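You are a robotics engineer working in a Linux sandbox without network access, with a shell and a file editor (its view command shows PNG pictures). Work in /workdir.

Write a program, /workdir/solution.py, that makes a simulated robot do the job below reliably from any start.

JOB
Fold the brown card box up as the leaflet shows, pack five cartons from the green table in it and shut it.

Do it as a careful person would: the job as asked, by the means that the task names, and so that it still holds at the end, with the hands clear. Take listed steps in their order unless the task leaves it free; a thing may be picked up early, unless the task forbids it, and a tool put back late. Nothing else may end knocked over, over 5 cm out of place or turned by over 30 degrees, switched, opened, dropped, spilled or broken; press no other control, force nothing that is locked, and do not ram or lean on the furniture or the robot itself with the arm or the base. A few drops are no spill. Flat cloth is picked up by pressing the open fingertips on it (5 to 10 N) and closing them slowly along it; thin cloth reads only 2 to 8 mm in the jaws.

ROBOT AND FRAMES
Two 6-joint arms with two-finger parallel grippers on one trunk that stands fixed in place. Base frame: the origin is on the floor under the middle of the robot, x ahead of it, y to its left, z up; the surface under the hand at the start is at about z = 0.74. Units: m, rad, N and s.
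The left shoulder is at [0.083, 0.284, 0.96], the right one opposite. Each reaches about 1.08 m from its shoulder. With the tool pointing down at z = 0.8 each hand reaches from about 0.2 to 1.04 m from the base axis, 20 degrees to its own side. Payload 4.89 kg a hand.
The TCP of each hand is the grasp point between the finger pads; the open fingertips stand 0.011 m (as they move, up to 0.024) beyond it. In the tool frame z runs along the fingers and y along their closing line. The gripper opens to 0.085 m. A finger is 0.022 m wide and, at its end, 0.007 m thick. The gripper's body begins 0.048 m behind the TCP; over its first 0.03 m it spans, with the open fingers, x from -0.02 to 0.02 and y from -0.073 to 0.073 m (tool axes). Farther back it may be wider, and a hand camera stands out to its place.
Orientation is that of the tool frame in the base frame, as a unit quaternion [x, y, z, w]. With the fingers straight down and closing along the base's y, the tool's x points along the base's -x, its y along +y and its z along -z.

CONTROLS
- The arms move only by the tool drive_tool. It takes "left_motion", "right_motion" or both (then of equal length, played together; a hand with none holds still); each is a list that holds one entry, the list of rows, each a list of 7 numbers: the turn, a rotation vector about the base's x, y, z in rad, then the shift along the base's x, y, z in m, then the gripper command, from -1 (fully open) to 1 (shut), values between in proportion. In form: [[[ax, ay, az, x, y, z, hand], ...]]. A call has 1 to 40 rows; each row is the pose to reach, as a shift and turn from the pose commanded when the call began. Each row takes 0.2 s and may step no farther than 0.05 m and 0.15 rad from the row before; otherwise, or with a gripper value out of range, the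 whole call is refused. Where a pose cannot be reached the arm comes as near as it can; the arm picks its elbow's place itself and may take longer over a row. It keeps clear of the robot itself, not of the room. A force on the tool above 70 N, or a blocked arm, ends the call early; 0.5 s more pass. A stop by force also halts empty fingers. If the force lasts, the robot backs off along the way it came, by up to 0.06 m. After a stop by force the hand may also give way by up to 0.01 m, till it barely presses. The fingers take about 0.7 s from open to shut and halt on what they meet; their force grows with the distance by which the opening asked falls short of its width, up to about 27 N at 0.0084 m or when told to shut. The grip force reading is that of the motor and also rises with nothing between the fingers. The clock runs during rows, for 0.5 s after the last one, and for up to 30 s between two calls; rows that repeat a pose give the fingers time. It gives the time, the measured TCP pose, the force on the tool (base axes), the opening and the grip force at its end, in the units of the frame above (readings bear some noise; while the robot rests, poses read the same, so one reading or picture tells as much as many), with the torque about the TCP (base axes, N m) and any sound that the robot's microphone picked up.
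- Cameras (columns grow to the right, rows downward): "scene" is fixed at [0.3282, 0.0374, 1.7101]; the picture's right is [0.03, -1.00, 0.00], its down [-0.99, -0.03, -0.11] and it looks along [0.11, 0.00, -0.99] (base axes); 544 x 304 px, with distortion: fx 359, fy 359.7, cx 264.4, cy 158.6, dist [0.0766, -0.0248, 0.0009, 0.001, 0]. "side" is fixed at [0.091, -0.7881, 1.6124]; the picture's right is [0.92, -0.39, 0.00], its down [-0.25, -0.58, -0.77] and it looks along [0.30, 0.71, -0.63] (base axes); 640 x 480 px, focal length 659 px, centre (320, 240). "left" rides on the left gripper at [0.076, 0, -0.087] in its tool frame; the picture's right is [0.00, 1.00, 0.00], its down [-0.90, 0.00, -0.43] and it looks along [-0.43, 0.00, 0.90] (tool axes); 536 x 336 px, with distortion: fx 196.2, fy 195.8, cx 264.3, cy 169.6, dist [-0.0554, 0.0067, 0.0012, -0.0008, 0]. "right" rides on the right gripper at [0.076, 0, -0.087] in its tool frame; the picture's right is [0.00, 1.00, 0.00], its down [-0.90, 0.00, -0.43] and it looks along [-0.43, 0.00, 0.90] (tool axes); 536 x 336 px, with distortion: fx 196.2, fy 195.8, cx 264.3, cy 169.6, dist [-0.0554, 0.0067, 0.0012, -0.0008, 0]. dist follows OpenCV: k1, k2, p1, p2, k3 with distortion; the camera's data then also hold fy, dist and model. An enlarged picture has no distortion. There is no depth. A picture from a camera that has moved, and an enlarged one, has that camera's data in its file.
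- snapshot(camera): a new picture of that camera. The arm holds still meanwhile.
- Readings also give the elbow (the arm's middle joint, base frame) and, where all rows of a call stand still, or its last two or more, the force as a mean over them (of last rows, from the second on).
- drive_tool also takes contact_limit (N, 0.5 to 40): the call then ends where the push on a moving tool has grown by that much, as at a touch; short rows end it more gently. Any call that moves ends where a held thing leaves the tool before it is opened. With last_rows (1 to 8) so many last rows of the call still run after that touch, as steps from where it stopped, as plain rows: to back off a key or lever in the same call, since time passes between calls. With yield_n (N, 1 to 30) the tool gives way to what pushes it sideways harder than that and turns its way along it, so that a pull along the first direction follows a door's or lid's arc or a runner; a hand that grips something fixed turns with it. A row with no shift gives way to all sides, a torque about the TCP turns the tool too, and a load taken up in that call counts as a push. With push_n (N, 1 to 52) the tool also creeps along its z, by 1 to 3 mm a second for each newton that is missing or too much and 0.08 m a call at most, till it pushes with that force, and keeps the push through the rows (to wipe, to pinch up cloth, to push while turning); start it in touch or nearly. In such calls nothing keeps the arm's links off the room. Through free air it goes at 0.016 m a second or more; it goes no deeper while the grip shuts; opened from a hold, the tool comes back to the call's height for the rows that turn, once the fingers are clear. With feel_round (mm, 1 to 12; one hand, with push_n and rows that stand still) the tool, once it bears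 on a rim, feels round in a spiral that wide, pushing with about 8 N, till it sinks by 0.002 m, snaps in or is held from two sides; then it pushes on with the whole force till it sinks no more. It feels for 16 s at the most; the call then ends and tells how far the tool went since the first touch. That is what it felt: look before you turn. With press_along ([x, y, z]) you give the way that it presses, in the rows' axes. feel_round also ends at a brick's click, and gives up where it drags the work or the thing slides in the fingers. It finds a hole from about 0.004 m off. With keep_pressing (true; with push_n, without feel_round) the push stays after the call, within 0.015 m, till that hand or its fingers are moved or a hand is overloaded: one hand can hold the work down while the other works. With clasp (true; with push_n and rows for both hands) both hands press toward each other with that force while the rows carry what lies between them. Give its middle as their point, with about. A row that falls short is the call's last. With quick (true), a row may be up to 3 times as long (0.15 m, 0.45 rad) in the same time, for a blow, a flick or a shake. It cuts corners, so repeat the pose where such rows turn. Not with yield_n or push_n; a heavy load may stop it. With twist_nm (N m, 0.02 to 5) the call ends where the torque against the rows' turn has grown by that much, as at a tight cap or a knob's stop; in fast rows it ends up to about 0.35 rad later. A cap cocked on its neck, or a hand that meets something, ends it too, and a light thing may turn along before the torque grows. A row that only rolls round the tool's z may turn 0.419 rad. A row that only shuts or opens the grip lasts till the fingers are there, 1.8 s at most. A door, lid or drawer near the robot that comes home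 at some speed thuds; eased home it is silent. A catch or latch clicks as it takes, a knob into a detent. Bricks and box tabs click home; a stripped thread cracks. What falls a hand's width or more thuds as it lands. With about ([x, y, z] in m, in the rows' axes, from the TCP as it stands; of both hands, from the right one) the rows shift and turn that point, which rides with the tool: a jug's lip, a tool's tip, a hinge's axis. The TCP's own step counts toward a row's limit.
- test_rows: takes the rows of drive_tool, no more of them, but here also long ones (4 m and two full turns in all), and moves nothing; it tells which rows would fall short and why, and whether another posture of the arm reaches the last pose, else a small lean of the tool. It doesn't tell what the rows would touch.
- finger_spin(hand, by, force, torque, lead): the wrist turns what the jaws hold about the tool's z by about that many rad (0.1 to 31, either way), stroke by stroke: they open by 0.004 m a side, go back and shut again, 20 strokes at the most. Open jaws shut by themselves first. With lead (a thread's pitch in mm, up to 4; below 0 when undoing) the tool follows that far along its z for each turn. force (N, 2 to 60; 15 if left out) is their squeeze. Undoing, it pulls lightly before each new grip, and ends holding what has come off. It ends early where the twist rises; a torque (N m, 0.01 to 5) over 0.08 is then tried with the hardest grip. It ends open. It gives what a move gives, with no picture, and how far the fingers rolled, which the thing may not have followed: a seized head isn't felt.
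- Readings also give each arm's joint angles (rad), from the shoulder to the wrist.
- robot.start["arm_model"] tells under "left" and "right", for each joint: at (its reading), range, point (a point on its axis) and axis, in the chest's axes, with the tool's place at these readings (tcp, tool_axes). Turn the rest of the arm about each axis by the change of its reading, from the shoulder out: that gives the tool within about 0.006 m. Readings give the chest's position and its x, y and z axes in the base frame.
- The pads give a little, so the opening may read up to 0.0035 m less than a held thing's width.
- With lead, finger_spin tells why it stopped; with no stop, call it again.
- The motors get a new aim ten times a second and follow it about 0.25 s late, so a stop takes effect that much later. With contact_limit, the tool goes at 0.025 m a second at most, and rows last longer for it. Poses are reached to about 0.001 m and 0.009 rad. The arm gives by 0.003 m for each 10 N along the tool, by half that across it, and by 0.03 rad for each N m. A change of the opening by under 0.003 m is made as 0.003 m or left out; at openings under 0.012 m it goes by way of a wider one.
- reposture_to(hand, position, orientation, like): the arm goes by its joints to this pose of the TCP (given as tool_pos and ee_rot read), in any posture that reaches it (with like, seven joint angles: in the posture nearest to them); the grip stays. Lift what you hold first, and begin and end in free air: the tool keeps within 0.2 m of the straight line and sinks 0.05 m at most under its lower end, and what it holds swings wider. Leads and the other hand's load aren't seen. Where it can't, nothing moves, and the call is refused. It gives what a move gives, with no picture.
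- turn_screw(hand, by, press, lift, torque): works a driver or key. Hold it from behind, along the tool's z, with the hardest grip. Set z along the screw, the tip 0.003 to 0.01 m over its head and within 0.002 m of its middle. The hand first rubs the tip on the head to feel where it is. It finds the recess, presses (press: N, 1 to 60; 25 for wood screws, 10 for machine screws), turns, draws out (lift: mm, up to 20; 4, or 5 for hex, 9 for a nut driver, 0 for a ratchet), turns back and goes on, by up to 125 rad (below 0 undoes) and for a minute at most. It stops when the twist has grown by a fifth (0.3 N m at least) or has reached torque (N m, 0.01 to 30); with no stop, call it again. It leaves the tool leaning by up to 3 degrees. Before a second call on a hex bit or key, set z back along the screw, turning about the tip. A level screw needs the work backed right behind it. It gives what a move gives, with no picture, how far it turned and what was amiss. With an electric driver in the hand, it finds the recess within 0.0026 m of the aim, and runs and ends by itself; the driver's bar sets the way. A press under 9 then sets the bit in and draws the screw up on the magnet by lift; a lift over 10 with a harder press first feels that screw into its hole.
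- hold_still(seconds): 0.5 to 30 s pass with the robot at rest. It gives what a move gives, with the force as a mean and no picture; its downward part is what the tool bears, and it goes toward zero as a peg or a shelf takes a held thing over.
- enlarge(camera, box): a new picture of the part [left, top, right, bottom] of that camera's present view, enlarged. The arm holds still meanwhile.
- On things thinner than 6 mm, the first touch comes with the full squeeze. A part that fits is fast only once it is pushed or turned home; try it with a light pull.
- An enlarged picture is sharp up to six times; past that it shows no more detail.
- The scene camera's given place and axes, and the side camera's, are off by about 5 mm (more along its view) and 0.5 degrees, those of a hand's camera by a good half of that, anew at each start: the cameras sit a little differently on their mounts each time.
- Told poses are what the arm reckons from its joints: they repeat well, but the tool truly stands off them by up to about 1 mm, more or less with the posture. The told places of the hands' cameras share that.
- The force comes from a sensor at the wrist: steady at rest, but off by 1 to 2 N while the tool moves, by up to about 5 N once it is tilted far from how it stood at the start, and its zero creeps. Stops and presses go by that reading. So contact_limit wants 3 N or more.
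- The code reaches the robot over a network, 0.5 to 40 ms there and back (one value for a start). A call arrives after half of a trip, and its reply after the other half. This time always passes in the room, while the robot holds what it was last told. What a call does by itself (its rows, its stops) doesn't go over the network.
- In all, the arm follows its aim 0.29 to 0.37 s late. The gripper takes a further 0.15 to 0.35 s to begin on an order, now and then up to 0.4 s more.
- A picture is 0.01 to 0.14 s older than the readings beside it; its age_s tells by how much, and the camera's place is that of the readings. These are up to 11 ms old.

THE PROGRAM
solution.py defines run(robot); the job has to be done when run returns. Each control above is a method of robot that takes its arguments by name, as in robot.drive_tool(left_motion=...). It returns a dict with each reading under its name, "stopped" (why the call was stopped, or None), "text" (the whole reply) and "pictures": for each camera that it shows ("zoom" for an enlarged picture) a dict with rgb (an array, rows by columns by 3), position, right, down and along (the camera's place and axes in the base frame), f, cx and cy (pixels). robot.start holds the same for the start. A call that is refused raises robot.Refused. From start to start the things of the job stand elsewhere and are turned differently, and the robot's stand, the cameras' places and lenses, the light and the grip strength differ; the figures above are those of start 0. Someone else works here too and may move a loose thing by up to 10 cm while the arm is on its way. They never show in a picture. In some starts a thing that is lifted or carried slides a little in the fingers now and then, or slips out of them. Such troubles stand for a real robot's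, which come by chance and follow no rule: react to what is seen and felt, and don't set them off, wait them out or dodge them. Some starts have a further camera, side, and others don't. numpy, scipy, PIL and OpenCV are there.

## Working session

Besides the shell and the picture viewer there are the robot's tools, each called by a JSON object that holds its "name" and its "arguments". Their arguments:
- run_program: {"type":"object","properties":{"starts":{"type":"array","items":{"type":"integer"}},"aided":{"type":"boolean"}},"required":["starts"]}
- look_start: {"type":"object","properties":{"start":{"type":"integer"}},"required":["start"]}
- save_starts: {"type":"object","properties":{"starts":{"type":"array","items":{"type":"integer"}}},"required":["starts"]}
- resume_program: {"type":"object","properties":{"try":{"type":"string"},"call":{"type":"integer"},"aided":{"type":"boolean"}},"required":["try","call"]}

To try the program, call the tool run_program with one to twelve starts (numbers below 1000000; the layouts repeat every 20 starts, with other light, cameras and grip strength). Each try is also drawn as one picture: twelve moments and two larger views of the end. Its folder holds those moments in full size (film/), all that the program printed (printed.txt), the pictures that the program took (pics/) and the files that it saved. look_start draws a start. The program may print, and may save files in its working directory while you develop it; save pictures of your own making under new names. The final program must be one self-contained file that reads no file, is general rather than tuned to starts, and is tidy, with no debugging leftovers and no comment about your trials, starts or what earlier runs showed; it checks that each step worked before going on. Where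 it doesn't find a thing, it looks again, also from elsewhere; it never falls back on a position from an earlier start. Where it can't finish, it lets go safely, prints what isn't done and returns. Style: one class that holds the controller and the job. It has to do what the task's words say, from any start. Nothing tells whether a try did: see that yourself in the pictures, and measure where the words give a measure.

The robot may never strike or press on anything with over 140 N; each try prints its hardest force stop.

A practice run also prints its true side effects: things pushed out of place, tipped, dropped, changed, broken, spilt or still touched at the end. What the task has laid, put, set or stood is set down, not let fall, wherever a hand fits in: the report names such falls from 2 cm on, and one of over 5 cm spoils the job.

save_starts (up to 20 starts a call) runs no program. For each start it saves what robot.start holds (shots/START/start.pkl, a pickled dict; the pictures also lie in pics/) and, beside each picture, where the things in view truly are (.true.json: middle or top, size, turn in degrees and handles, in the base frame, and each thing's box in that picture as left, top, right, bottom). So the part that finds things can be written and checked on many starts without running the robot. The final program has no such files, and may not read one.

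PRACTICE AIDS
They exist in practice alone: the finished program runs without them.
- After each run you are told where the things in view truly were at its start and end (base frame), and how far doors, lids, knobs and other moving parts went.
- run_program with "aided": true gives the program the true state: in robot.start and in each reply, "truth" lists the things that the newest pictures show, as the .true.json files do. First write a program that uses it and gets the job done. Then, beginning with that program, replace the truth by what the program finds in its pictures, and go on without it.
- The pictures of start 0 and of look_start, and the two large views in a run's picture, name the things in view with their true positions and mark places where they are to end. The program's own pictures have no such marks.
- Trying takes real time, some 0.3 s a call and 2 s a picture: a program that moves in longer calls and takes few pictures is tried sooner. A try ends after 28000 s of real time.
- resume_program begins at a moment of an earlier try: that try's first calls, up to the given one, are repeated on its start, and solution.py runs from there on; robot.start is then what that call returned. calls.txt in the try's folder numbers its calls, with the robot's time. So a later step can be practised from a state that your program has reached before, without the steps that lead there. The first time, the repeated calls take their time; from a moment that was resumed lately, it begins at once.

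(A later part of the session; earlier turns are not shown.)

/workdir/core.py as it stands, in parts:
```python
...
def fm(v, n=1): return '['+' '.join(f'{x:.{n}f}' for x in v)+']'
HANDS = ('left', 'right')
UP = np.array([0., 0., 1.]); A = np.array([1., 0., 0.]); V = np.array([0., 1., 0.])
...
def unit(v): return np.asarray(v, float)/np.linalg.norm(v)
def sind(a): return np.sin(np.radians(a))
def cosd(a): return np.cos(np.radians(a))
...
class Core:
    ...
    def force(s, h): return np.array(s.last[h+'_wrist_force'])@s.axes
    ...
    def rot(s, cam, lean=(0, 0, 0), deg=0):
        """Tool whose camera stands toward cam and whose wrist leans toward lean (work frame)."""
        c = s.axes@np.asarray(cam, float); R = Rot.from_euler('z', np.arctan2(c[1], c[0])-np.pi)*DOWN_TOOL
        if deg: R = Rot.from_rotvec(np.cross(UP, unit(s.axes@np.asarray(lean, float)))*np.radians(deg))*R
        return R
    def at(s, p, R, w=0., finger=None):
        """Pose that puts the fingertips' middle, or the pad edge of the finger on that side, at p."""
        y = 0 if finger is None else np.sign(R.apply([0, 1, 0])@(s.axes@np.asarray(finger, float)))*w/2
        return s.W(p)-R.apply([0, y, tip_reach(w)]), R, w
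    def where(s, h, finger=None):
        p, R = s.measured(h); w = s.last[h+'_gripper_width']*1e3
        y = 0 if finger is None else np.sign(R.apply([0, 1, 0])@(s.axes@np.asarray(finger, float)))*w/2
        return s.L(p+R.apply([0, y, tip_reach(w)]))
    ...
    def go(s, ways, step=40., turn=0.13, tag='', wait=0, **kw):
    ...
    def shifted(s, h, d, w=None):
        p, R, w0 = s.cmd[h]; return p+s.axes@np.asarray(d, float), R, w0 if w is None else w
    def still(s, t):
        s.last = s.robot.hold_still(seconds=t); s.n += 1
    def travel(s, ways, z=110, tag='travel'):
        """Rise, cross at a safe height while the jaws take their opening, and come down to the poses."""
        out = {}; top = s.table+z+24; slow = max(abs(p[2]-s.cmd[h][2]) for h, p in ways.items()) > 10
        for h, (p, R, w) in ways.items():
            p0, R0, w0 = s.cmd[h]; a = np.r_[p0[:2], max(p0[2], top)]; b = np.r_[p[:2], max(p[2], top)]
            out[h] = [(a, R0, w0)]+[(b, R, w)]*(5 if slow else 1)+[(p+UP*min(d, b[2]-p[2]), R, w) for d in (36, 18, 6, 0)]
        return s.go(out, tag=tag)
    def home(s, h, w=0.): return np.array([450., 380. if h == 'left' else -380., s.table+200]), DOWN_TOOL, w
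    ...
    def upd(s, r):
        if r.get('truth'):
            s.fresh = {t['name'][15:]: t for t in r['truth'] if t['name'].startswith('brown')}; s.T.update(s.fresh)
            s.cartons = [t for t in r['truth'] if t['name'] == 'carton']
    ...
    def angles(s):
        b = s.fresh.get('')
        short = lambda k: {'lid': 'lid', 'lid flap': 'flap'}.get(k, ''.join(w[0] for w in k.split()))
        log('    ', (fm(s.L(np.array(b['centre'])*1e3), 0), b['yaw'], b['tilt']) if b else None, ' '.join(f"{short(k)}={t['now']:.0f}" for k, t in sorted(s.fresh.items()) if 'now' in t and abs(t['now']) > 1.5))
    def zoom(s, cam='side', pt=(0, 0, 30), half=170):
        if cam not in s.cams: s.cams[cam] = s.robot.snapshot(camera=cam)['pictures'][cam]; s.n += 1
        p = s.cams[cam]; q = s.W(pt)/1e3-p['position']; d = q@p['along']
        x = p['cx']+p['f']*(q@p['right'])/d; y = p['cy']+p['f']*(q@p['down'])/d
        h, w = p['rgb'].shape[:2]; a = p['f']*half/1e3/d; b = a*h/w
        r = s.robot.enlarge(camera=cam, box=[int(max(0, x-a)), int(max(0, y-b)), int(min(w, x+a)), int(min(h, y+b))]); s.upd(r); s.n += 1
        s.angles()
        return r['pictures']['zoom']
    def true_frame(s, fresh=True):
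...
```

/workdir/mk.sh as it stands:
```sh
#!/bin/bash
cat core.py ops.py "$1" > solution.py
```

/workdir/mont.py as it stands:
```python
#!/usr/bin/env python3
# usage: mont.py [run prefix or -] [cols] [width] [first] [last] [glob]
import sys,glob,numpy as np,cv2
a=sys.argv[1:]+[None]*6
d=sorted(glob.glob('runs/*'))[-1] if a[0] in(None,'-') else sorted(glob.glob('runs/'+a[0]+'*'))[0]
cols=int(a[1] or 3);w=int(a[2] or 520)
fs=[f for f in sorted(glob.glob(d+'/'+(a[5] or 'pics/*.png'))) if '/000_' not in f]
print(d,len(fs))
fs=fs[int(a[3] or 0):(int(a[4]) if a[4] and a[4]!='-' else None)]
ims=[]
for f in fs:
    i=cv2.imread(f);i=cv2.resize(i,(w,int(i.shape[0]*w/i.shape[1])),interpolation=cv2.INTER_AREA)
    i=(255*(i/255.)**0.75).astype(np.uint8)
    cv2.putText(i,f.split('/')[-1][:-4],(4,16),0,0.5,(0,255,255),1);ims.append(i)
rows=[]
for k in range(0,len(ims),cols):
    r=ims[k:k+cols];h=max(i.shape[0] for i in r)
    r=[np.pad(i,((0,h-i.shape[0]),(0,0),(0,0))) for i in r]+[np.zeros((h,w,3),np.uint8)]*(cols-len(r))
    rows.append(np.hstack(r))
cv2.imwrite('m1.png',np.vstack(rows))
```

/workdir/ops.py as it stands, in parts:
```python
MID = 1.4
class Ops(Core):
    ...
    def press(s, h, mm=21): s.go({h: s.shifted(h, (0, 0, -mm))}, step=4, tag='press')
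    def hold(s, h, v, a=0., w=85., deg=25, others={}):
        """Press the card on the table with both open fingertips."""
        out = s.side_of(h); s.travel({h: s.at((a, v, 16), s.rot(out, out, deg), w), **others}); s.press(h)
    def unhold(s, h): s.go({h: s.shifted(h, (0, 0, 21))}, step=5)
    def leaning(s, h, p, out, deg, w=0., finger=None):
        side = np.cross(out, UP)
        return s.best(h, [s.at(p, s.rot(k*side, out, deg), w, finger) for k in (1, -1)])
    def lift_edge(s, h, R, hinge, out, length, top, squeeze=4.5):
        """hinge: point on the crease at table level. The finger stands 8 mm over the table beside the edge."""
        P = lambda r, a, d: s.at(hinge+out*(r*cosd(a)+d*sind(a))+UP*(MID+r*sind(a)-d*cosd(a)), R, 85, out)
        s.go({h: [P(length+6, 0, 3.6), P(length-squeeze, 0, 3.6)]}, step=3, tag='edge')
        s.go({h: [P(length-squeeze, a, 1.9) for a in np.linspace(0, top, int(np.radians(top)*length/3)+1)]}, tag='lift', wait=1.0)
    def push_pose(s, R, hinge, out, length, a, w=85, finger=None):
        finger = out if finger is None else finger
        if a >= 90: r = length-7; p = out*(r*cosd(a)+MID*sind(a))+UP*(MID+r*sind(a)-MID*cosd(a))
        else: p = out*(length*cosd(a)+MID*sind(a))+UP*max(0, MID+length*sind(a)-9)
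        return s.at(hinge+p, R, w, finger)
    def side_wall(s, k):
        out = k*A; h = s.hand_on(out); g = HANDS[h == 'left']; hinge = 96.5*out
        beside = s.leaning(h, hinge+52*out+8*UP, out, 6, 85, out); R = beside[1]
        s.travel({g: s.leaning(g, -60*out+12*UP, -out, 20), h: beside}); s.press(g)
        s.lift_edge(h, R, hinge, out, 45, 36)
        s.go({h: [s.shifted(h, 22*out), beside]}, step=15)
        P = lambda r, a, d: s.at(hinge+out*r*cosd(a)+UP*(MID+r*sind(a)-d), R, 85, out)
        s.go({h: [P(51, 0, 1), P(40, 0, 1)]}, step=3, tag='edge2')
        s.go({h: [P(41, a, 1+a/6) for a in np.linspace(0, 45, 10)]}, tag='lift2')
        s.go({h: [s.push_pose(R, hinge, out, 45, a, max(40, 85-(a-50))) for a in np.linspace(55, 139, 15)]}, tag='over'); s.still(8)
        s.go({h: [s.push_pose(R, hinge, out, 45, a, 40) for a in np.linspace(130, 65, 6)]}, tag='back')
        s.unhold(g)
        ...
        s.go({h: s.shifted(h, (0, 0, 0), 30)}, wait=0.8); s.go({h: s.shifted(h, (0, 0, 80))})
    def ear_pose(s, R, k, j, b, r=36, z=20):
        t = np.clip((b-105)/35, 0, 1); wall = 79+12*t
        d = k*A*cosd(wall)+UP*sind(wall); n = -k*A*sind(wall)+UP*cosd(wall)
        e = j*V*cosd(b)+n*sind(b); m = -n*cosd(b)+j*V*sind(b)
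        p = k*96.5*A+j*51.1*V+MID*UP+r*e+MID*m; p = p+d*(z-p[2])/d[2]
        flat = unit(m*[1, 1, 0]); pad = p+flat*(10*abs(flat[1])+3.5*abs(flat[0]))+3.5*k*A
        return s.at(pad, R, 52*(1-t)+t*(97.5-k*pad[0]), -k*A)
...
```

```bash
cd /workdir && ./lg; ./mont.py - 3 420 0 - 'pics/*zoom.png'
```

```text
frame [544.6 -71.3] 3.9
#2 t=53 travel |l [-60 0 12] F[0.2 -0.4 -0.4] w0.0 |r [106 -1 12] F[0.5 1.1 0.6] w85.1
#3 t=55 press |l [-60 0 3] e[0.0 0.2 12.4] F[-3.9 -6.8 27.7] w0.0
#4 t=57 edge |l F[-4 -6 28] |r [99 1 4] e[3.7 0.7 1.9] F[11.3 1.1 4.2] w85.5
#5 t=61 lift |l F[-4 -6 27] |r [91 0 29] e[2.5 0.2 0.8] F[8.8 0.9 1.8] w85.5
#6 t=62  |l F[-4 -6 28] |r [106 -1 13] F[0.1 0.6 -0.7] w85.1
#7 t=64 edge2 |l F[-4 -6 28] |r [97 -0 6] e[2.6 -0.2 0.7] F[9.1 1.0 1.5] w85.5
#8 t=67 lift2 |l F[-4 -5 27] |r [86 -0 28] e[2.7 -0.2 1.0] F[8.7 0.2 3.4] w85.5
#9 t=70 over |l F[-4 -5 27] |r [49 -0 31] e[0.6 -0.5 1.5] F[4.8 0.7 2.5] w40.3
#11 t=81 back |l F[-4 -4 27] |r [96 -0 35] F[0.0 0.2 0.3] w39.9
#12 t=82  |l [-60 -0 13] F[0.2 -0.6 -1.6] w0.0
frame [544.9 -71.4] 3.71
     ('[-0 0 2]', -86.0, 0) rs=80
#14 t=86 travel |l [-106 0 13] F[0.2 0.2 -0.2] w85.1 |r [60 -0 12] F[1.1 0.1 0.7] w0.0
#15 t=88 press |r [60 0 3] e[-0.1 -0.0 12.0] F[0.4 -6.6 32.0] w0.0
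#16 t=90 edge |l [-98 1 5] e[-3.4 0.6 2.2] F[-9.8 -0.6 5.1] w85.5 |r F[1 -6 32]
#17 t=94 lift |l [-91 1 29] e[-2.6 0.6 0.2] F[-7.5 0.2 0.7] w85.5 |r F[1 -6 32]
#18 t=95  |l [-106 -1 13] F[0.4 -0.1 0.3] w85.1 |r F[1 -6 32]
#19 t=97 edge2 |l [-96 -0 6] e[-2.1 -0.2 0.5] F[-7.7 1.1 0.9] w85.5 |r F[1 -5 32]
#20 t=100 lift2 |l [-86 -0 28] e[-2.5 -0.3 1.0] F[-8.1 -1.6 2.5] w85.5 |r F[1 -5 31]
#21 t=103 over |l [-50 -0 31] e[-0.5 -0.2 1.5] F[-2.8 1.0 2.9] w40.3 |r F[1 -5 32]
#23 t=114 back |l [-97 -0 36] F[0.6 0.2 -0.3] w39.9 |r F[1 -4 32]
#24 t=115  |r [60 -0 11] F[0.4 0.3 -0.5] w0.0
frame [545.7 -72.0] 3.63
     ('[0 0 2]', -86.0, 0) ls=80 rs=64
#26 t=120 travel |l [-457 -67 176] F[0.4 0.1 -0.2] w0.0 |r [99 0 22] F[0.3 1.3 0.2] w39.9
#27 t=122 pinch |r [96 -0 22] F[-0.3 0.6 0.4] w2.7
#28 t=129 drag |r [-26 87 22] F[-0.1 -0.1 0.7] w2.7
frame [535.0 -40.0] 90.0
#29 t=131  |r [96 -0 22] F[0.3 -0.5 0.3] w30.0
#30 t=132  |r [96 -0 101] F[0.2 -0.6 -0.1] w30.0
     ('[0 0 2]', 0.0, 0) rs=80
frame [535.2 -39.7] 89.77
#34 t=138 travel |l [0 77 16] F[-0.3 -0.3 -0.4] w85.1 |r [151 -81 20] F[0.3 -0.6 0.6] w52.1
#35 t=139 press |l [0 77 7] e[0.2 -0.4 12.0] F[-7.3 0.7 29.1] w85.5
#36 t=141 ear |l F[-7 0 29] |r [124 -88 20] F[2.2 0.1 0.0] w51.7
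#37 t=142 ear |l F[-7 0 29] |r [110 -84 21] e[0.8 -1.3 0.7] F[4.8 -3.4 1.1] w52.4
#38 t=144 ear |l F[-7 0 29] |r [96 -70 21] F[3.4 -2.7 1.8] w54.0
#39 t=146 ear |l F[-7 0 29] |r [89 -51 22] e[-0.2 -1.1 1.2] F[3.3 -2.4 2.6] w51.7
#40 t=147 ear |l F[-7 0 28] |r [83 -31 22] e[0.2 -1.2 1.5] F[3.8 -2.3 1.5] w30.8
#41 t=148 ear |l F[-7 1 29] |r [85 -26 21] e[-0.3 -0.5 1.4] F[3.0 -2.8 1.9] w25.8
     ('[-0 -0 1]', 0.0, 0) ls=79 rbe=-2 rfe=-2 rs=136
#44 t=158 back |l F[-6 0 28] |r [96 -68 26] e[-1.2 3.4 5.5] F[-1.6 7.0 12.9] w54.7
     ('[-0 -0 1]', 0.0, 0) rbe=-2 rs=136
#46 t=162 travel |l F[-7 0 29] |r [-152 -81 20] F[1.0 -0.7 -0.2] w52.4
#47 t=163 ear |l F[-7 0 29] |r [-126 -88 20] F[-0.3 -1.5 0.3] w52.1
#48 t=164 ear |l F[-7 1 29] |r [-110 -84 20] F[-2.5 -4.0 1.4] w53.2
#49 t=166 ear |l F[-6 0 28] |r [-97 -70 21] e[-1.5 -1.1 0.5] F[-2.3 -4.2 2.8] w54.7
#50 t=168 ear |l F[-6 1 28] |r [-90 -51 22] F[-1.3 -2.1 2.7] w52.1
#51 t=169 ear |l F[-6 1 28] |r [-84 -31 21] F[-1.2 -2.2 2.3] w30.4
#52 t=171 ear |l F[-6 1 28] |r [-86 -26 21] e[-1.4 -0.5 0.9] F[-1.8 -2.8 2.8] w27.0
     ('[-0 -0 1]', 0.0, 0) lbe=-2 ls=136 rs=81
#55 t=182 back |l F[-5 0 29] |r [-98 -72 21] F[-1.3 1.1 3.2] w54.7
     ('[1 -0 1]', 0.0, 0) ls=136
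#57 t=183  |l [-0 77 16] F[-0.6 -0.2 -1.2] w85.1 |r F[-1 1 4]
frame [536.2 -39.6] 89.77
#59 t=187 travel |l [151 81 20] F[0.1 0.0 0.0] w52.4 |r [-0 -77 16] F[0.9 -0.8 0.5] w84.7
#60 t=189 press |r [0 -77 7] e[0.4 0.1 11.5] F[-5.5 -0.4 32.0] w85.5
#61 t=190 ear |l [125 88 20] F[1.5 0.2 -0.5] w52.1 |r F[-5 -1 32]
#62 t=192 ear |l [110 85 22] e[1.0 1.5 1.5] F[3.5 3.2 0.2] w52.4 |r F[-5 -1 32]
#63 t=193 ear |l [96 70 22] e[-0.1 0.7 1.3] F[3.0 2.0 1.1] w53.2 |r F[-5 -1 32]
#64 t=195 ear |l [90 51 22] e[0.7 0.5 1.6] F[2.2 2.4 1.8] w51.3 |r F[-5 -0 32]
#65 t=197 ear |l [83 31 21] F[2.9 3.1 2.0] w30.8 |r F[-5 -0 32]
#66 t=198 ear |l [85 26 21] e[-0.2 0.1 1.4] F[2.1 2.5 2.2] w26.2 |r F[-5 -1 32]
     ('[4 -3 2]', 9.0, 0) lfe=3 ls=81 rbe=-3 rfe=-3 rs=137
#69 t=208 back |l [97 72 22] e[-0.4 -0.5 1.3] F[2.7 -1.4 1.0] w54.0 |r F[-4 -1 32]
     ('[4 -3 1]', 9.0, 0) lfe=3 rs=134
#71 t=211 travel |l [-152 81 23] e[-1.1 -0.0 2.2] F[-1.8 0.2 4.6] w54.7 |r F[-4 -0 31]
#72 t=213 ear |l [-125 88 22] F[-0.9 0.7 3.0] w54.7 |r F[-4 -1 32]
#73 t=215 ear |l [-109 85 22] e[-0.4 1.6 1.5] F[0.1 5.9 3.4] w55.1 |r F[-4 -1 31]
#74 t=216 ear |l [-94 72 24] e[1.6 2.8 3.2] F[4.1 9.5 7.0] w55.9 |r F[-4 -3 32]
#75 t=218 ear |l [-89 50 21] F[-0.2 0.8 -0.3] w49.0 |r F[-3 -3 31]
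#76 t=220 ear |l [-85 32 20] e[-2.1 1.4 0.2] F[-3.2 4.6 0.3] w29.6 |r F[-3 -3 31]
#77 t=221 ear |l [-87 26 20] e[-2.4 0.3 0.2] F[-4.6 3.4 0.6] w23.9 |r F[-3 -3 31]
     ('[4 -4 1]', 9.0, 0) lbe=136 lfe=3 ls=93
#80 t=231 back |l [-97 72 21] F[0.5 -0.5 -0.1] w52.8 |r F[-3 -3 32]
     ('[4 -4 2]', 9.0, 0) lbe=80 lfe=3 ls=81
#82 t=233  |r [-0 -77 16] F[1.2 -0.2 0.4] w84.7
#83 t=238 travel |l [-88 419 176] F[0.5 -0.7 0.4] w0.0 |r [-85 -340 176] F[0.7 0.2 0.5] w0.0
frame [540.3 -43.9] 99.02
     ('[-0 -0 2]', 9.0, 0) lfe=3 ls=81
runs/016_start14 10
```

```bash
cd /workdir
python3 - <<'E'
s=open('ops.py').read()
i=s.index('    def ear_pose')
s=s[:i]+'''    def ear_pose(s, k, j, b, r=42, wall=80):
        d = k*A*cosd(wall)+UP*sind(wall); n = -k*A*sind(wall)+UP*cosd(wall)
        e = j*V*cosd(b)+n*sind(b); m = -n*cosd(b)+j*V*sind(b)
        p = k*96.5*A+j*51.1*V+MID*UP+r*e+MID*m+8*d
        flat = unit(m*[1, 1, 0]); R = s.rot(j*V, flat, 12+10*max(0, cosd(b)))
        return s.at(p+flat*(10*abs(flat[1])+6.5*abs(flat[0])), R)
    def ears(s, j, top=150):
        h = s.Lh if j > 0 else s.Fh; g = HANDS[h == 'left']
        for k in (1, -1):
            first = s.ear_pose(k, j, -18)
            if k > 0: s.hold(g, -j*77, others={h: first})
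            else: s.travel({h: first}, z=65)
            for b0 in (-10, 30, 70, 110): s.go({h: [s.ear_pose(k, j, b) for b in np.linspace(b0, min(top, b0+40), 6)[1:]]}, tag='ear'); b0 < 50 and s.zoom()
            s.zoom(); s.still(7)
            s.go({h: [s.ear_pose(k, j, b) for b in np.linspace(top, 70, 9)]}, tag='back'); s.angles()
        s.unhold(g)
'''
s=s.replace("-60*out+12*UP","-50*out+12*UP")
open('ops.py','w').write(s)
E
cat > e9.py <<'E'
def run(robot):
    s = Ops(robot); s.true_frame()
    s.ears(-1); s.true_frame(); s.ears(1)
    s.travel({h:s.home(h) for h in HANDS}); s.true_frame(); s.zoom()
E
./mk.sh e9.py; grep -n " 13[12]\." runs/016_start14/calls.txt
```

```text
59:59 131.2 s drive_tool
60:60 132.2 s drive_tool
61:61 132.2 s snapshot
62:62 132.2 s enlarge
63:63 132.3 s snapshot
```

{"name": "resume_program", "arguments": {"try": "016_start14", "call": 60, "aided": true}}

```text
start 14: the program ran to its end; ended at 231 s after 50 calls; force stops 0; side effects: none; picture: runs/017_start14/film.png
truly, at the start (base frame, m): brown card box middle [0.545, -0.071, 0.741], turned -86.0 degrees; carton middle [0.485, 0.217, 0.751], turned -31.0 degrees; brown card box inside top [0.546, -0.071, 0.743], turned -86.0 degrees; carton middle [0.656, 0.24, 0.751], turned -30.0 degrees; carton middle [0.602, -0.372, 0.751], turned -33.0 degrees; carton middle [0.624, -0.258, 0.751], turned 27.0 degrees; carton middle [0.653, 0.136, 0.751], turned -16.0 degrees; brown card box left side middle [0.537, 0.047, 0.741], turned to 0.0 degrees (shut 90.0, open 0.0); brown card box left back ear middle [0.613, 0.052, 0.741], turned to 0.0 degrees (shut 90.0, open 0.0); brown card box left front ear middle [0.457, 0.042, 0.741], turned to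 -0.0 degrees (shut 90.0, open 0.0); brown card box left lid wing middle [0.689, 0.046, 0.741], turned to 0.0 degrees (shut 90.0, open 0.0); brown card box back wall middle [0.622, -0.066, 0.741], turned to -0.0 degrees (shut 90.0, open 0.0); brown card box front wall middle [0.467, -0.076, 0.741], turned to -0.0 degrees (shut 90.0, open 0.0); brown card box right back ear middle [0.629, -0.185, 0.741], turned to 0.0 degrees (shut 90.0, open 0.0); brown card box wall top middle [0.442, -0.078, 0.741], turned to -0.0 degrees (shut 90.0, open 0.0); brown card box right lid wing middle [0.703, -0.169, 0.741], turned to 0.0 degrees (shut 90.0, open 0.0)
truly, at the end (base frame, m): brown card box middle [0.535, -0.04, 0.742], turned 0.0 degrees; carton middle [0.42, -0.481, 0.751], turned 0.0 degrees; brown card box inside top [0.535, -0.038, 0.743], turned 0.0 degrees; carton middle [0.42, 0.42, 0.751], turned 0.0 degrees; carton middle [0.54, 0.42, 0.751], turned 0.0 degrees; carton middle [0.66, 0.42, 0.751], turned 0.0 degrees; carton middle [0.602, -0.372, 0.751], turned -33.0 degrees; brown card box lid flap middle [0.537, 0.177, 0.742], turned to -0.0 degrees (shut 90.0, open 0.0); brown card box inner wall middle [0.535, -0.168, 0.742], turned to -0.0 degrees (shut 90.0, open 0.0); brown card box wall top middle [0.535, -0.143, 0.742], turned to 0.4 degrees (shut 90.0, open 0.0); brown card box left lid wing middle [0.429, 0.113, 0.742], turned to 0.0 degrees (shut 90.0, open 0.0); brown card box left front ear middle [0.461, -0.092, 0.77], turned to 87.2 degrees (shut 90.0, open 0.0); brown card box front wall middle [0.535, -0.117, 0.742], turned to 0.0 degrees (shut 90.0, open 0.0); brown card box lid middle [0.537, 0.109, 0.742], turned to 0.3 degrees (shut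 90.0, open 0.0); brown card box right front ear middle [0.609, -0.092, 0.77], turned to 88.6 degrees (shut 90.0, open 0.0); brown card box left side middle [0.434, -0.039, 0.764], turned to 77.0 degrees (shut 90.0, open 0.0)
truly, parts that move: brown card box left side turns from 90 (shut) to 0 (open) degrees: 0 at the start, 0 to 135.1 on the way, 77 at the end; brown card box left back ear turns from 90 (shut) to 0 (open) degrees: 0 at the start, -1.7 to 148.3 on the way, 87.3 at the end; brown card box left front ear turns from 90 (shut) to 0 (open) degrees: -0 at the start, -1.7 to 147.8 on the way, 87.2 at the end; brown card box left lid wing turns from 90 (shut) to 0 (open) degrees: 0 at the start, 0 to 0 on the way, 0 at the end; brown card box back wall turns from 90 (shut) to 0 (open) degrees: -0 at the start, -0.1 to 0.5 on the way, -0.1 at the end; brown card box front wall turns from 90 (shut) to 0 (open) degrees: -0 at the start, -0 to -0 on the way, 0 at the end; brown card box right back ear turns from 90 (shut) to 0 (open) degrees: 0 at the start, -2.6 to 149.2 on the way, 87.9 at the end; brown card box wall top turns from 90 (shut) to 0 (open) degrees: -0 at the start, -0 to 0.4 on the way, 0.4 at the end
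```

```bash
cd /workdir && ./lg; ./mont.py - 3 420 0 6 'pics/*zoom.png'
```

```text
frame [535.2 -39.7] 89.77
#2 t=138 travel |l [0 77 17] F[0.0 -0.5 -0.2] w85.1 |r [122 -87 7] F[0.6 -0.6 0.7] w0.0
#3 t=139 press |l [1 77 7] e[0.7 0.2 12.0] F[-4.8 0.6 28.4] w85.5
#4 t=142 ear |l F[-5 1 29] |r [89 -93 13] F[2.0 -0.9 0.1] w0.0
     ('[-0 -0 2]', 0.0, 0) rfe=25 rs=89
#7 t=143 ear |l F[-5 1 28] |r [64 -77 16] F[1.4 -1.2 0.0] w0.0
     ('[-0 -0 1]', 0.0, 0) rfe=70 rs=88
#9 t=146 ear |l F[-5 0 28] |r [55 -48 17] F[0.9 -0.9 0.3] w0.0
#10 t=148 ear |l F[-4 0 28] |r [67 -20 13] F[0.3 -0.1 0.6] w0.0
     ('[-0 -0 1]', 0.0, 0) rfe=150 rs=76
#13 t=158 back |l F[-5 1 28] |r [65 -77 16] F[1.3 -0.6 0.3] w0.0
     ('[-0 -0 1]', 0.0, 0) rfe=150 rs=76
#14 t=161 travel |l F[-5 0 29] |r [-120 -88 7] F[-0.8 -0.0 0.0] w0.0
#15 t=163 ear |l F[-4 1 28] |r [-87 -93 13] F[-0.7 -0.5 0.2] w0.0
     ('[-0 -0 2]', 0.0, 1) lfe=30 ls=87
#17 t=165 ear |l F[-5 0 29] |r [-63 -78 16] F[-0.3 -0.4 0.2] w0.0
     ('[-0 -0 2]', 0.0, 0) lfe=70 ls=86
#19 t=166 ear |l F[-5 0 29] |r [-54 -49 16] F[1.1 -0.8 0.4] w0.0
#20 t=168 ear |l F[-5 0 29] |r [-66 -21 13] F[1.5 0.0 0.4] w0.0
     ('[-0 -0 1]', 0.0, 0) lfe=148 ls=79
#23 t=178 back |l F[-4 1 28] |r [-63 -77 16] F[1.1 -0.7 0.0] w0.0
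     ('[-0 -0 1]', 0.0, 0) lfe=148 ls=79
#24 t=180  |l [-0 77 17] F[-0.2 -0.2 -1.3] w85.1
frame [535.3 -39.6] 89.71
#26 t=184 travel |l [121 88 7] F[1.0 -1.6 1.5] w0.0 |r [1 -77 16] F[1.8 -0.5 0.0] w85.1
#27 t=186 press |l F[1 -1 2] |r [1 -77 7] e[1.3 0.4 11.7] F[-5.4 -0.3 32.4] w85.5
#28 t=187 ear |l [88 94 14] F[2.1 -1.2 0.0] w0.0 |r F[-5 -0 32]
     ('[-0 -0 2]', 0.0, 0) lfe=87 rbe=28 rfe=89 rs=88
#30 t=190 ear |l [64 78 16] F[0.4 0.3 0.0] w0.0 |r F[-5 -0 33]
     ('[-0 -0 2]', 0.0, 0) lfe=87 rbe=69 rfe=89 rs=86
#32 t=192 ear |l [55 49 17] F[-0.4 0.8 -0.3] w0.0 |r F[-5 -0 32]
#33 t=194 ear |l [68 21 14] F[-0.8 1.6 -0.4] w0.0 |r F[-5 -0 32]
     ('[-0 -0 2]', 0.0, 0) lfe=87 ls=77 rbe=149 rfe=89 rs=80
#36 t=204 back |l [63 78 17] F[0.3 -1.0 -0.2] w0.0 |r F[-4 -1 32]
     ('[-0 -0 2]', 0.0, 0) lfe=87 ls=77 rbe=149 rfe=89 rs=80
#37 t=207 travel |l [-120 88 7] F[-0.4 2.5 -0.6] w0.0 |r F[-5 -0 32]
#38 t=208 ear |l [-87 95 14] F[-1.9 2.2 -1.7] w0.0 |r F[-4 -0 32]
     ('[-0 -0 2]', 0.0, 0) lbe=28 lfe=87 ls=87 rfe=89
#40 t=210 ear |l [-63 79 17] F[-0.6 1.8 -0.8] w0.0 |r F[-4 0 32]
     ('[-0 -0 2]', 0.0, 0) lbe=68 lfe=87 ls=87 rfe=89
#42 t=212 ear |l [-54 49 17] F[-0.0 0.8 0.1] w0.0 |r F[-4 -0 32]
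#43 t=213 ear |l [-66 21 14] F[1.0 -0.3 0.7] w0.0 |r F[-4 -0 32]
     ('[-0 -0 2]', 0.0, 0) lbe=148 lfe=87 ls=80 rfe=89 rs=77
#46 t=223 back |l [-63 79 17] F[0.1 0.0 -0.6] w0.0 |r F[-3 -1 31]
     ('[-0 -0 2]', 0.0, 0) lbe=148 lfe=87 ls=80 rfe=89 rs=77
#47 t=225  |r [1 -77 16] F[0.5 -0.7 -0.5] w85.1
#48 t=231 travel |l [-87 419 176] F[0.7 -0.2 -0.2] w0.0 |r [-83 -340 176] F[0.4 0.1 0.0] w0.0
frame [535.4 -39.7] 89.56
     ('[-0 -0 2]', 0.0, 0) lfe=87 ls=77 rfe=89
runs/017_start14 13
```

```bash
cd /workdir
cat >> ops.py <<'E'
    def raise_edge(s, h, hinge, out, length, top=35):
        beside = s.leaning(h, hinge+(length+7)*out+8*UP, out, 6, 85, out)
        s.lift_edge(h, beside[1], hinge, out, length, top)
    def roll_pose(s, cam, wall, bend, lean, r=35):
        """The inner finger on the inner wall, the outer finger behind the front wall."""
        d = lambda a: -V*cosd(a)+UP*sind(a); a = wall+bend
        top = -54.6*V+MID*UP+45.4*d(wall)+6.4*d(wall+bend/2); normal = -d(a+90)
        R = s.rot(cam, -V, lean); y = V*cosd(lean)+UP*sind(lean)
        if a < 90+lean: p = top+42.2*d(a)+MID*normal; p = p-(9*(UP*cosd(lean)-V*sind(lean)))
        else: p = top+r*d(a)+MID*normal
        pad = p-6.5*y*np.clip((180-lean+10-a)/20, 0, 1)
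        back = -56-6*np.clip((115-bend)/25, 0, 1)
        return s.at(pad, R, np.clip((bend-25)/20, 0, 1)*max(0, pad[1]-back)/cosd(lean), V)
    def front(s):
        h, g = s.Fh, s.Lh; hinge = -54.6*V
        beside = s.leaning(h, hinge-101*V+8*UP, -V, 6, 85, -V); cam = -s.axes.T@beside[1].apply(A)*-1; cam = A*np.sign(cam[0])
        s.travel({g: s.at(30*V+14*UP, s.rot(V, V, 25)), h: beside}); s.press(g, 23)
        s.lift_edge(h, beside[1], hinge, -V, 94, 35); s.peek(g)
        s.go({h: s.shifted(h, -30*V+20*UP)}, step=15); s.peek(g)
        s.travel({h: s.at(-175*V+12*UP, s.rot(cam, -V, 30))}, z=50)
        s.go({h: [s.roll_pose(cam, w, 0.3*w, 30-w/9) for w in np.linspace(10, 90, 21)]}, tag='wall'); s.peek(g)
        for b0, b1 in ((27, 60), (60, 90), (90, 120), (120, 150), (150, 180)):
            s.go({h: [s.roll_pose(cam, 90, b, 20*np.clip((170-b)/50, 0, 1), 35-7*np.clip((b-120)/60, 0, 1)) for b in np.linspace(b0, b1, 11)[1:]]}, tag=f'roll{b1}'); s.peek(g)
        s.go({h: s.shifted(h, (0, 0, 0), 5)}, wait=2, tag='click'); s.peek(g)
        s.go({h: s.shifted(h, (0, 0, 0), 30)}, wait=1.2); s.go({h: s.shifted(h, (0, 0, 70))}); s.peek(g)
        s.unhold(g)
    def peek(s, cam):
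        r = s.robot.snapshot(camera=cam); s.upd(r); s.n += 1; s.angles()
E
cat > e10.py <<'E'
def run(robot):
    s = Ops(robot); s.true_frame()
    s.front()
    s.travel({h:s.home(h) for h in HANDS}); s.true_frame(); s.zoom()
E
./mk.sh e10.py; tail -4 runs/017_start14/calls.txt
```

```text
107 224.9 s drive_tool
108 231.1 s drive_tool
109 231.2 s snapshot
110 231.2 s enlarge
```

{"name": "resume_program", "arguments": {"try": "017_start14", "call": 108, "aided": true}}

```text
start 14: the program ran to its end; ended at 286 s after 31 calls; force stops 0; side effects: none; picture: runs/018_start14/film.png
truly, at the start (base frame, m): brown card box middle [0.545, -0.071, 0.741], turned -86.0 degrees; carton middle [0.485, 0.217, 0.751], turned -31.0 degrees; brown card box inside top [0.546, -0.071, 0.743], turned -86.0 degrees; carton middle [0.656, 0.24, 0.751], turned -30.0 degrees; carton middle [0.602, -0.372, 0.751], turned -33.0 degrees; carton middle [0.624, -0.258, 0.751], turned 27.0 degrees; carton middle [0.653, 0.136, 0.751], turned -16.0 degrees; brown card box left side middle [0.537, 0.047, 0.741], turned to 0.0 degrees (shut 90.0, open 0.0); brown card box left back ear middle [0.613, 0.052, 0.741], turned to 0.0 degrees (shut 90.0, open 0.0); brown card box left front ear middle [0.457, 0.042, 0.741], turned to -0.0 degrees (shut 90.0, open 0.0); brown card box left lid wing middle [0.689, 0.046, 0.741], turned to 0.0 degrees (shut 90.0, open 0.0); brown card box back wall middle [0.622, -0.066, 0.741], turned to -0.0 degrees (shut 90.0, open 0.0); brown card box front wall middle [0.467, -0.076, 0.741], turned to -0.0 degrees (shut 90.0, open 0.0); brown card box right back ear middle [0.629, -0.185, 0.741], turned to 0.0 degrees (shut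 90.0, open 0.0); brown card box wall top middle [0.442, -0.078, 0.741], turned to -0.0 degrees (shut 90.0, open 0.0); brown card box right lid wing middle [0.703, -0.169, 0.741], turned to 0.0 degrees (shut 90.0, open 0.0)
truly, at the end (base frame, m): brown card box middle [0.536, -0.039, 0.742], turned -1.0 degrees; carton middle [0.42, -0.481, 0.751], turned 0.0 degrees; brown card box inside top [0.536, -0.037, 0.743], turned -1.0 degrees; carton middle [0.42, 0.42, 0.751], turned 0.0 degrees; carton middle [0.54, 0.42, 0.751], turned 0.0 degrees; carton middle [0.66, 0.42, 0.751], turned 0.0 degrees; carton middle [0.602, -0.372, 0.751], turned -33.0 degrees; brown card box lid flap middle [0.539, 0.178, 0.742], turned to -0.0 degrees (shut 90.0, open 0.0); brown card box inner wall middle [0.534, -0.168, 0.742], turned to -0.6 degrees (shut 90.0, open 0.0); brown card box wall top middle [0.535, -0.142, 0.743], turned to -0.9 degrees (shut 90.0, open 0.0); brown card box left lid wing middle [0.43, 0.114, 0.742], turned to 0.0 degrees (shut 90.0, open 0.0); brown card box left front ear middle [0.462, -0.091, 0.77], turned to 87.1 degrees (shut 90.0, open 0.0); brown card box front wall middle [0.535, -0.116, 0.742], turned to 1.3 degrees (shut 90.0, open 0.0); brown card box lid middle [0.538, 0.11, 0.742], turned to 0.2 degrees (shut 90.0, open 0.0); brown card box right front ear middle [0.609, -0.092, 0.77], turned to 88.6 degrees (shut 90.0, open 0.0); brown card box left side middle [0.435, -0.038, 0.764], turned to 77.0 degrees (shut 90.0, open 0.0)
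truly, parts that move: brown card box left side turns from 90 (shut) to 0 (open) degrees: 0 at the start, 0 to 87.3 on the way, 77 at the end; brown card box left back ear turns from 90 (shut) to 0 (open) degrees: 0 at the start, -1.3 to 148.3 on the way, 87.3 at the end; brown card box left front ear turns from 90 (shut) to 0 (open) degrees: -0 at the start, -1.3 to 147.8 on the way, 87.1 at the end; brown card box left lid wing turns from 90 (shut) to 0 (open) degrees: 0 at the start, 0 to 0 on the way, 0 at the end; brown card box back wall turns from 90 (shut) to 0 (open) degrees: -0 at the start, -0.1 to 0.5 on the way, 0 at the end; brown card box front wall turns from 90 (shut) to 0 (open) degrees: -0 at the start, -0 to 1.3 on the way, 1.3 at the end; brown card box right back ear turns from 90 (shut) to 0 (open) degrees: 0 at the start, -1.2 to 149.2 on the way, 87.9 at the end; brown card box wall top turns from 90 (shut) to 0 (open) degrees: -0 at the start, -0.9 to 0.4 on the way, -0.9 at the end
```

```bash
cd /workdir && ./lg; ./mont.py - 3 420 0 - 'pics/*left.png'
```

```text
frame [535.4 -39.7] 89.56
#2 t=237 travel |l [-0 30 14] F[0.3 -0.6 -0.3] w0.0 |r [-1 -113 13] F[0.8 0.0 0.1] w84.7
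#3 t=239 press |l [-0 30 7] e[-0.3 -0.1 16.3] F[-8.6 1.7 38.2] w0.0
#4 t=241 edge |l F[-8 2 39] |r [-1 -107 4] e[-1.0 -4.7 1.6] F[2.4 -14.1 3.3] w85.5
#5 t=247 lift |l F[-6 2 38] |r [-2 -87 56] e[-1.5 -0.1 0.9] F[0.7 -0.1 0.1] w84.7
     ('[2 -0 1]', -1.0, 0) lbe=87 lfe=87 ls=77 rbe=88 rfe=89
#7 t=249  |l F[-6 2 39] |r [-1 -117 75] F[0.5 -0.1 -0.3] w84.7
     ('[2 -0 1]', -1.0, 0) lbe=87 ls=77 rbe=88 rs=77
#9 t=252 travel |l F[-5 2 38] |r [-0 -175 13] F[1.3 -1.2 0.7] w0.0
#10 t=258 wall |l F[-4 1 38] |r [-0 -45 83] F[1.0 -0.7 0.7] w1.9
     ('[2 -0 1]', -1.0, 0) lbe=87 lfe=87 ls=77 rbe=88 rfe=89 rs=77
#12 t=260 roll60 |l F[-4 1 38] |r [-0 -45 63] F[1.0 -1.1 -0.1] w36.5
     ('[2 -0 1]', -1.0, 0) lbe=87 lfe=87 ls=77 rbe=88 rfe=89 rs=77
#14 t=263 roll90 |l F[-3 1 38] |r [-0 -38 44] F[1.5 -1.1 0.2] w49.8
     ('[2 -0 1]', -1.0, 0) lbe=87 lfe=87 ls=77 rbe=88 rfe=89
#16 t=266 roll120 |l F[-3 1 38] |r [-0 -36 27] F[0.7 -0.9 0.5] w40.3
     ('[2 -0 1]', -1.0, 0) lbe=87 lfe=87 ls=77 rbe=88 rfe=89
#18 t=269 roll150 |l F[-3 1 38] |r [-0 -43 21] F[0.8 0.0 -0.3] w26.2
     ('[2 -0 1]', -1.0, 0) lbe=87 lfe=87 ls=77 rbe=88 rfe=89
#20 t=272 roll180 |l F[-3 1 38] |r [-1 -51 19] F[0.3 0.2 -0.3] w9.1
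     ('[2 -0 1]', -1.0, 0) lbe=87 lfe=87 ls=77 rbe=88 rfe=89
#22 t=275 click |l F[-2 0 38] |r [-1 -51 19] F[0.5 0.3 0.3] w4.9
     ('[3 -0 1]', -1.0, 0) lbe=87 lfe=87 ls=77 rbe=88 rfe=89
#24 t=278  |l F[-3 0 38] |r [-1 -51 20] F[0.5 -0.1 0.4] w29.6
#25 t=279  |l F[-2 1 37] |r [-0 -51 90] F[0.9 -0.6 -0.2] w29.6
     ('[3 -0 1]', -1.0, 0) lbe=87 lfe=87 ls=77 rbe=88 rfe=89 rs=77
#27 t=281  |l [-0 30 12] F[0.2 -0.4 -1.0] w0.0
#28 t=286 travel |l [-89 419 176] F[0.5 0.1 0.1] w0.0 |r [-83 -341 176] F[0.4 0.2 0.7] w0.0
frame [536.1 -39.2] 89.09
     ('[-0 0 2]', -1.0, 0) lfe=87 ls=77 rfe=89
runs/018_start14 10
```

```bash
cd /workdir && cat > e11.py <<'E'
def run(robot):
    s = Ops(robot); s.true_frame()
    h,g=s.Fh,s.Lh; out=-V; E=-148.6
    b=s.leaning(h,(0,E-7,8),out,6,85,out)
    s.travel({g: s.at(30*V+14*UP, s.rot(V, V, 25)), h: b}); s.press(g, 19)
    global log
    L=log; 
    import builtins
    def quiet(*a): pass
    for tilt in (2.5,6,12):
      R=s.leaning(h,(0,E-7,8),out,tilt,85,out)[1]
      for depth in (1.2,3.5):
        for sq in (1.5,3,6):
            P=lambda v,z: s.at((0,v,z),R,85,out)
            log=quiet
            s.go({h:[P(E-5,5),P(E-5,-depth),P(E-1,-depth),P(E+sq,-depth)]},step=3); f0=s.force(h); w0=s.where(h,out)
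            s.go({h:[P(E+sq,0),P(E+sq,3)]},step=1); f1=s.force(h)
            s.go({h:[P(E+sq+0.7,11)]},step=3); f2=s.force(h)
            s.go({h:[P(E+sq,4),P(E-5,5)]},step=4)
            log=L
            log(tilt,depth,sq,'at',fm(w0[1:]),'F',fm(f0[1:]),fm(f1[1:]),fm(f2[1:]),'OK' if f2[1]<-2 else '--')
E
./mk.sh e11.py
```

```text
(no output)
```

{"name": "resume_program", "arguments": {"try": "017_start14", "call": 108, "aided": true}}

```text
start 14: the program ran to its end; ended at 362 s after 75 calls; force stops 0; side effects: post box is still touched; picture: runs/019_start14/film.png
truly, at the start (base frame, m): brown card box middle [0.545, -0.071, 0.741], turned -86.0 degrees; carton middle [0.485, 0.217, 0.751], turned -31.0 degrees; brown card box inside top [0.546, -0.071, 0.743], turned -86.0 degrees; carton middle [0.656, 0.24, 0.751], turned -30.0 degrees; carton middle [0.602, -0.372, 0.751], turned -33.0 degrees; carton middle [0.624, -0.258, 0.751], turned 27.0 degrees; carton middle [0.653, 0.136, 0.751], turned -16.0 degrees; brown card box left side middle [0.537, 0.047, 0.741], turned to 0.0 degrees (shut 90.0, open 0.0); brown card box left back ear middle [0.613, 0.052, 0.741], turned to 0.0 degrees (shut 90.0, open 0.0); brown card box left front ear middle [0.457, 0.042, 0.741], turned to -0.0 degrees (shut 90.0, open 0.0); brown card box left lid wing middle [0.689, 0.046, 0.741], turned to 0.0 degrees (shut 90.0, open 0.0); brown card box back wall middle [0.622, -0.066, 0.741], turned to -0.0 degrees (shut 90.0, open 0.0); brown card box front wall middle [0.467, -0.076, 0.741], turned to -0.0 degrees (shut 90.0, open 0.0); brown card box right back ear middle [0.629, -0.185, 0.741], turned to 0.0 degrees (shut 90.0, open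 0.0); brown card box wall top middle [0.442, -0.078, 0.741], turned to -0.0 degrees (shut 90.0, open 0.0); brown card box right lid wing middle [0.703, -0.169, 0.741], turned to 0.0 degrees (shut 90.0, open 0.0)
truly, at the end (base frame, m): brown card box middle [0.538, -0.038, 0.741], turned -1.0 degrees; carton middle [0.42, -0.481, 0.751], turned 0.0 degrees; brown card box inside top [0.538, -0.037, 0.743], turned -1.0 degrees; carton middle [0.42, 0.42, 0.751], turned 0.0 degrees; carton middle [0.54, 0.42, 0.751], turned 0.0 degrees; carton middle [0.66, 0.42, 0.751], turned 0.0 degrees; carton middle [0.602, -0.372, 0.751], turned -33.0 degrees; brown card box inner wall middle [0.535, -0.167, 0.744], turned to 1.2 degrees (shut 90.0, open 0.0); brown card box wall top middle [0.536, -0.141, 0.742], turned to 1.1 degrees (shut 90.0, open 0.0); brown card box front wall middle [0.536, -0.116, 0.742], turned to 1.0 degrees (shut 90.0, open 0.0); brown card box back wall middle [0.539, 0.039, 0.741], turned to 0.0 degrees (shut 90.0, open 0.0); brown card box left back ear middle [0.462, 0.016, 0.769], turned to 87.3 degrees (shut 90.0, open 0.0); brown card box right back ear middle [0.616, 0.012, 0.769], turned to 87.9 degrees (shut 90.0, open 0.0); brown card box left front ear middle [0.463, -0.089, 0.77], turned to 87.1 degrees (shut 90.0, open 0.0); brown card box right front ear middle [0.61, -0.092, 0.77], turned to 88.6 degrees (shut 90.0, open 0.0); brown card box left side middle [0.436, -0.036, 0.764], turned to 77.0 degrees (shut 90.0, open 0.0)
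truly, parts that move: brown card box left side turns from 90 (shut) to 0 (open) degrees: 0 at the start, 0 to 77 on the way, 77 at the end; brown card box left back ear turns from 90 (shut) to 0 (open) degrees: 0 at the start, 0 to 87.3 on the way, 87.3 at the end; brown card box left front ear turns from 90 (shut) to 0 (open) degrees: -0 at the start, -0 to 87.2 on the way, 87.1 at the end; brown card box left lid wing turns from 90 (shut) to 0 (open) degrees: 0 at the start, 0 to 0 on the way, 0 at the end; brown card box back wall turns from 90 (shut) to 0 (open) degrees: -0 at the start, -0.1 to -0 on the way, 0 at the end; brown card box front wall turns from 90 (shut) to 0 (open) degrees: -0 at the start, -0 to 6.3 on the way, 1 at the end; brown card box right back ear turns from 90 (shut) to 0 (open) degrees: 0 at the start, 0 to 87.9 on the way, 87.9 at the end; brown card box wall top turns from 90 (shut) to 0 (open) degrees: -0 at the start, -0 to 5.2 on the way, 1.1 at the end
```

```bash
cd /workdir && ./lg
```

```text
frame [535.4 -39.7] 89.56
#2 t=237 travel |l [-0 30 14] F[0.2 -0.6 -0.5] w0.0 |r [-1 -113 12] F[1.1 -0.5 0.8] w84.7
#3 t=239 press |l [-0 30 7] e[-0.3 0.2 12.4] F[-6.2 1.5 28.9] w0.0
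2.5 1.2 1.5 at [-149.4 -0.0] F [-7.1 2.6] [-6.7 -0.3] [-6.3 -0.3] OK
2.5 1.2 3 at [-148.8 0.1] F [-8.8 -0.2] [-9.5 -0.4] [-8.7 0.2] OK
2.5 1.2 6 at [-148.1 0.4] F [-17.0 1.0] [-15.3 0.2] [-11.9 1.6] OK
2.5 3.5 1.5 at [-148.2 -0.1] F [-2.9 5.7] [-3.3 0.1] [-3.1 -0.9] OK
2.5 3.5 3 at [-148.3 0.1] F [-9.3 5.5] [-6.4 -0.1] [-6.3 -0.2] OK
2.5 3.5 6 at [-148.0 0.1] F [-14.8 5.9] [-13.9 0.1] [-12.6 0.9] OK
6 1.2 1.5 at [-148.2 0.4] F [-1.5 2.0] [-3.1 -0.6] [-2.5 -0.5] OK
6 1.2 3 at [-147.9 0.3] F [-6.5 2.7] [-7.0 0.1] [-5.5 0.2] OK
6 1.2 6 at [-147.7 0.5] F [-13.4 0.9] [-14.2 0.1] [-11.8 1.5] OK
6 3.5 1.5 at [-148.8 0.4] F [-3.7 5.7] [-2.5 0.1] [-2.7 -0.7] OK
6 3.5 3 at [-148.2 0.3] F [-5.7 5.6] [-4.7 -0.8] [-4.3 -0.7] OK
6 3.5 6 at [-148.1 0.4] F [-14.0 5.8] [-13.5 0.2] [-11.7 1.5] OK
12 1.2 1.5 at [-147.6 0.9] F [-2.6 2.1] [-1.9 -0.4] [-1.5 -1.0] --
12 1.2 3 at [-147.5 1.0] F [-6.8 2.1] [-7.7 -0.7] [-6.4 -0.1] OK
12 1.2 6 at [-147.4 1.1] F [-15.3 2.7] [-13.8 0.5] [-12.5 1.5] OK
12 3.5 1.5 at [-148.6 0.8] F [-4.4 7.8] [-1.8 -0.3] [-2.8 -0.7] OK
12 3.5 3 at [-147.8 0.8] F [-7.5 6.8] [-7.3 -0.5] [-6.0 -0.3] OK
12 3.5 6 at [-147.5 0.7] F [-15.0 7.8] [-13.3 0.6] [-11.6 0.9] OK
```

```bash
cd /workdir
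python3 - <<'E'
s=open('ops.py').read()
i=s.index('    def lift_edge'); j=s.index('    def push_pose')
s=s[:i]+'''    def lift_edge(s, h, R, hinge, out, length, top, squeeze=4., split=1):
        """hinge: point on the crease at table level. The finger stands 8 mm over the table beside the edge."""
        P = lambda r, a, d: s.at(hinge+out*(r*cosd(a)+d*sind(a))+UP*(MID+r*sind(a)-d*cosd(a)), R, 85, out)
        s.go({h: [P(length+6, 0, 3.2), P(length-squeeze, 0, 3.2)]}, step=3, tag='edge')
        a0 = np.degrees(4/length); s.go({h: [P(length-squeeze, 0, 1.4), P(length-squeeze, a0, 1.4)]}, step=1, tag='start')
        for part in np.array_split(np.linspace(a0, top, int(np.radians(top)*length/2.5)), split):
            s.go({h: [P(length-squeeze, a, 1.4) for a in part]}, tag='lift')
            if split > 1: s.peek('scene')
'''+s[j:]
s=s.replace("s.lift_edge(h, beside[1], hinge, -V, 94, 35); s.peek(g)","s.lift_edge(h, beside[1], hinge, -V, 94, 35, split=4)").replace("hinge-101*V+8*UP, -V, 6,","hinge-101*V+8*UP, -V, 4,").replace("s.press(g, 23)","s.press(g, 19)")
s=s.replace("""        r = s.robot.snapshot(camera=cam); s.upd(r); s.n += 1; s.angles()""","""        s.zoom('side', (0, -60, 30), 130)""")
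open('ops.py','w').write(s)
E
./mk.sh e10.py
```

```text
(no output)
```

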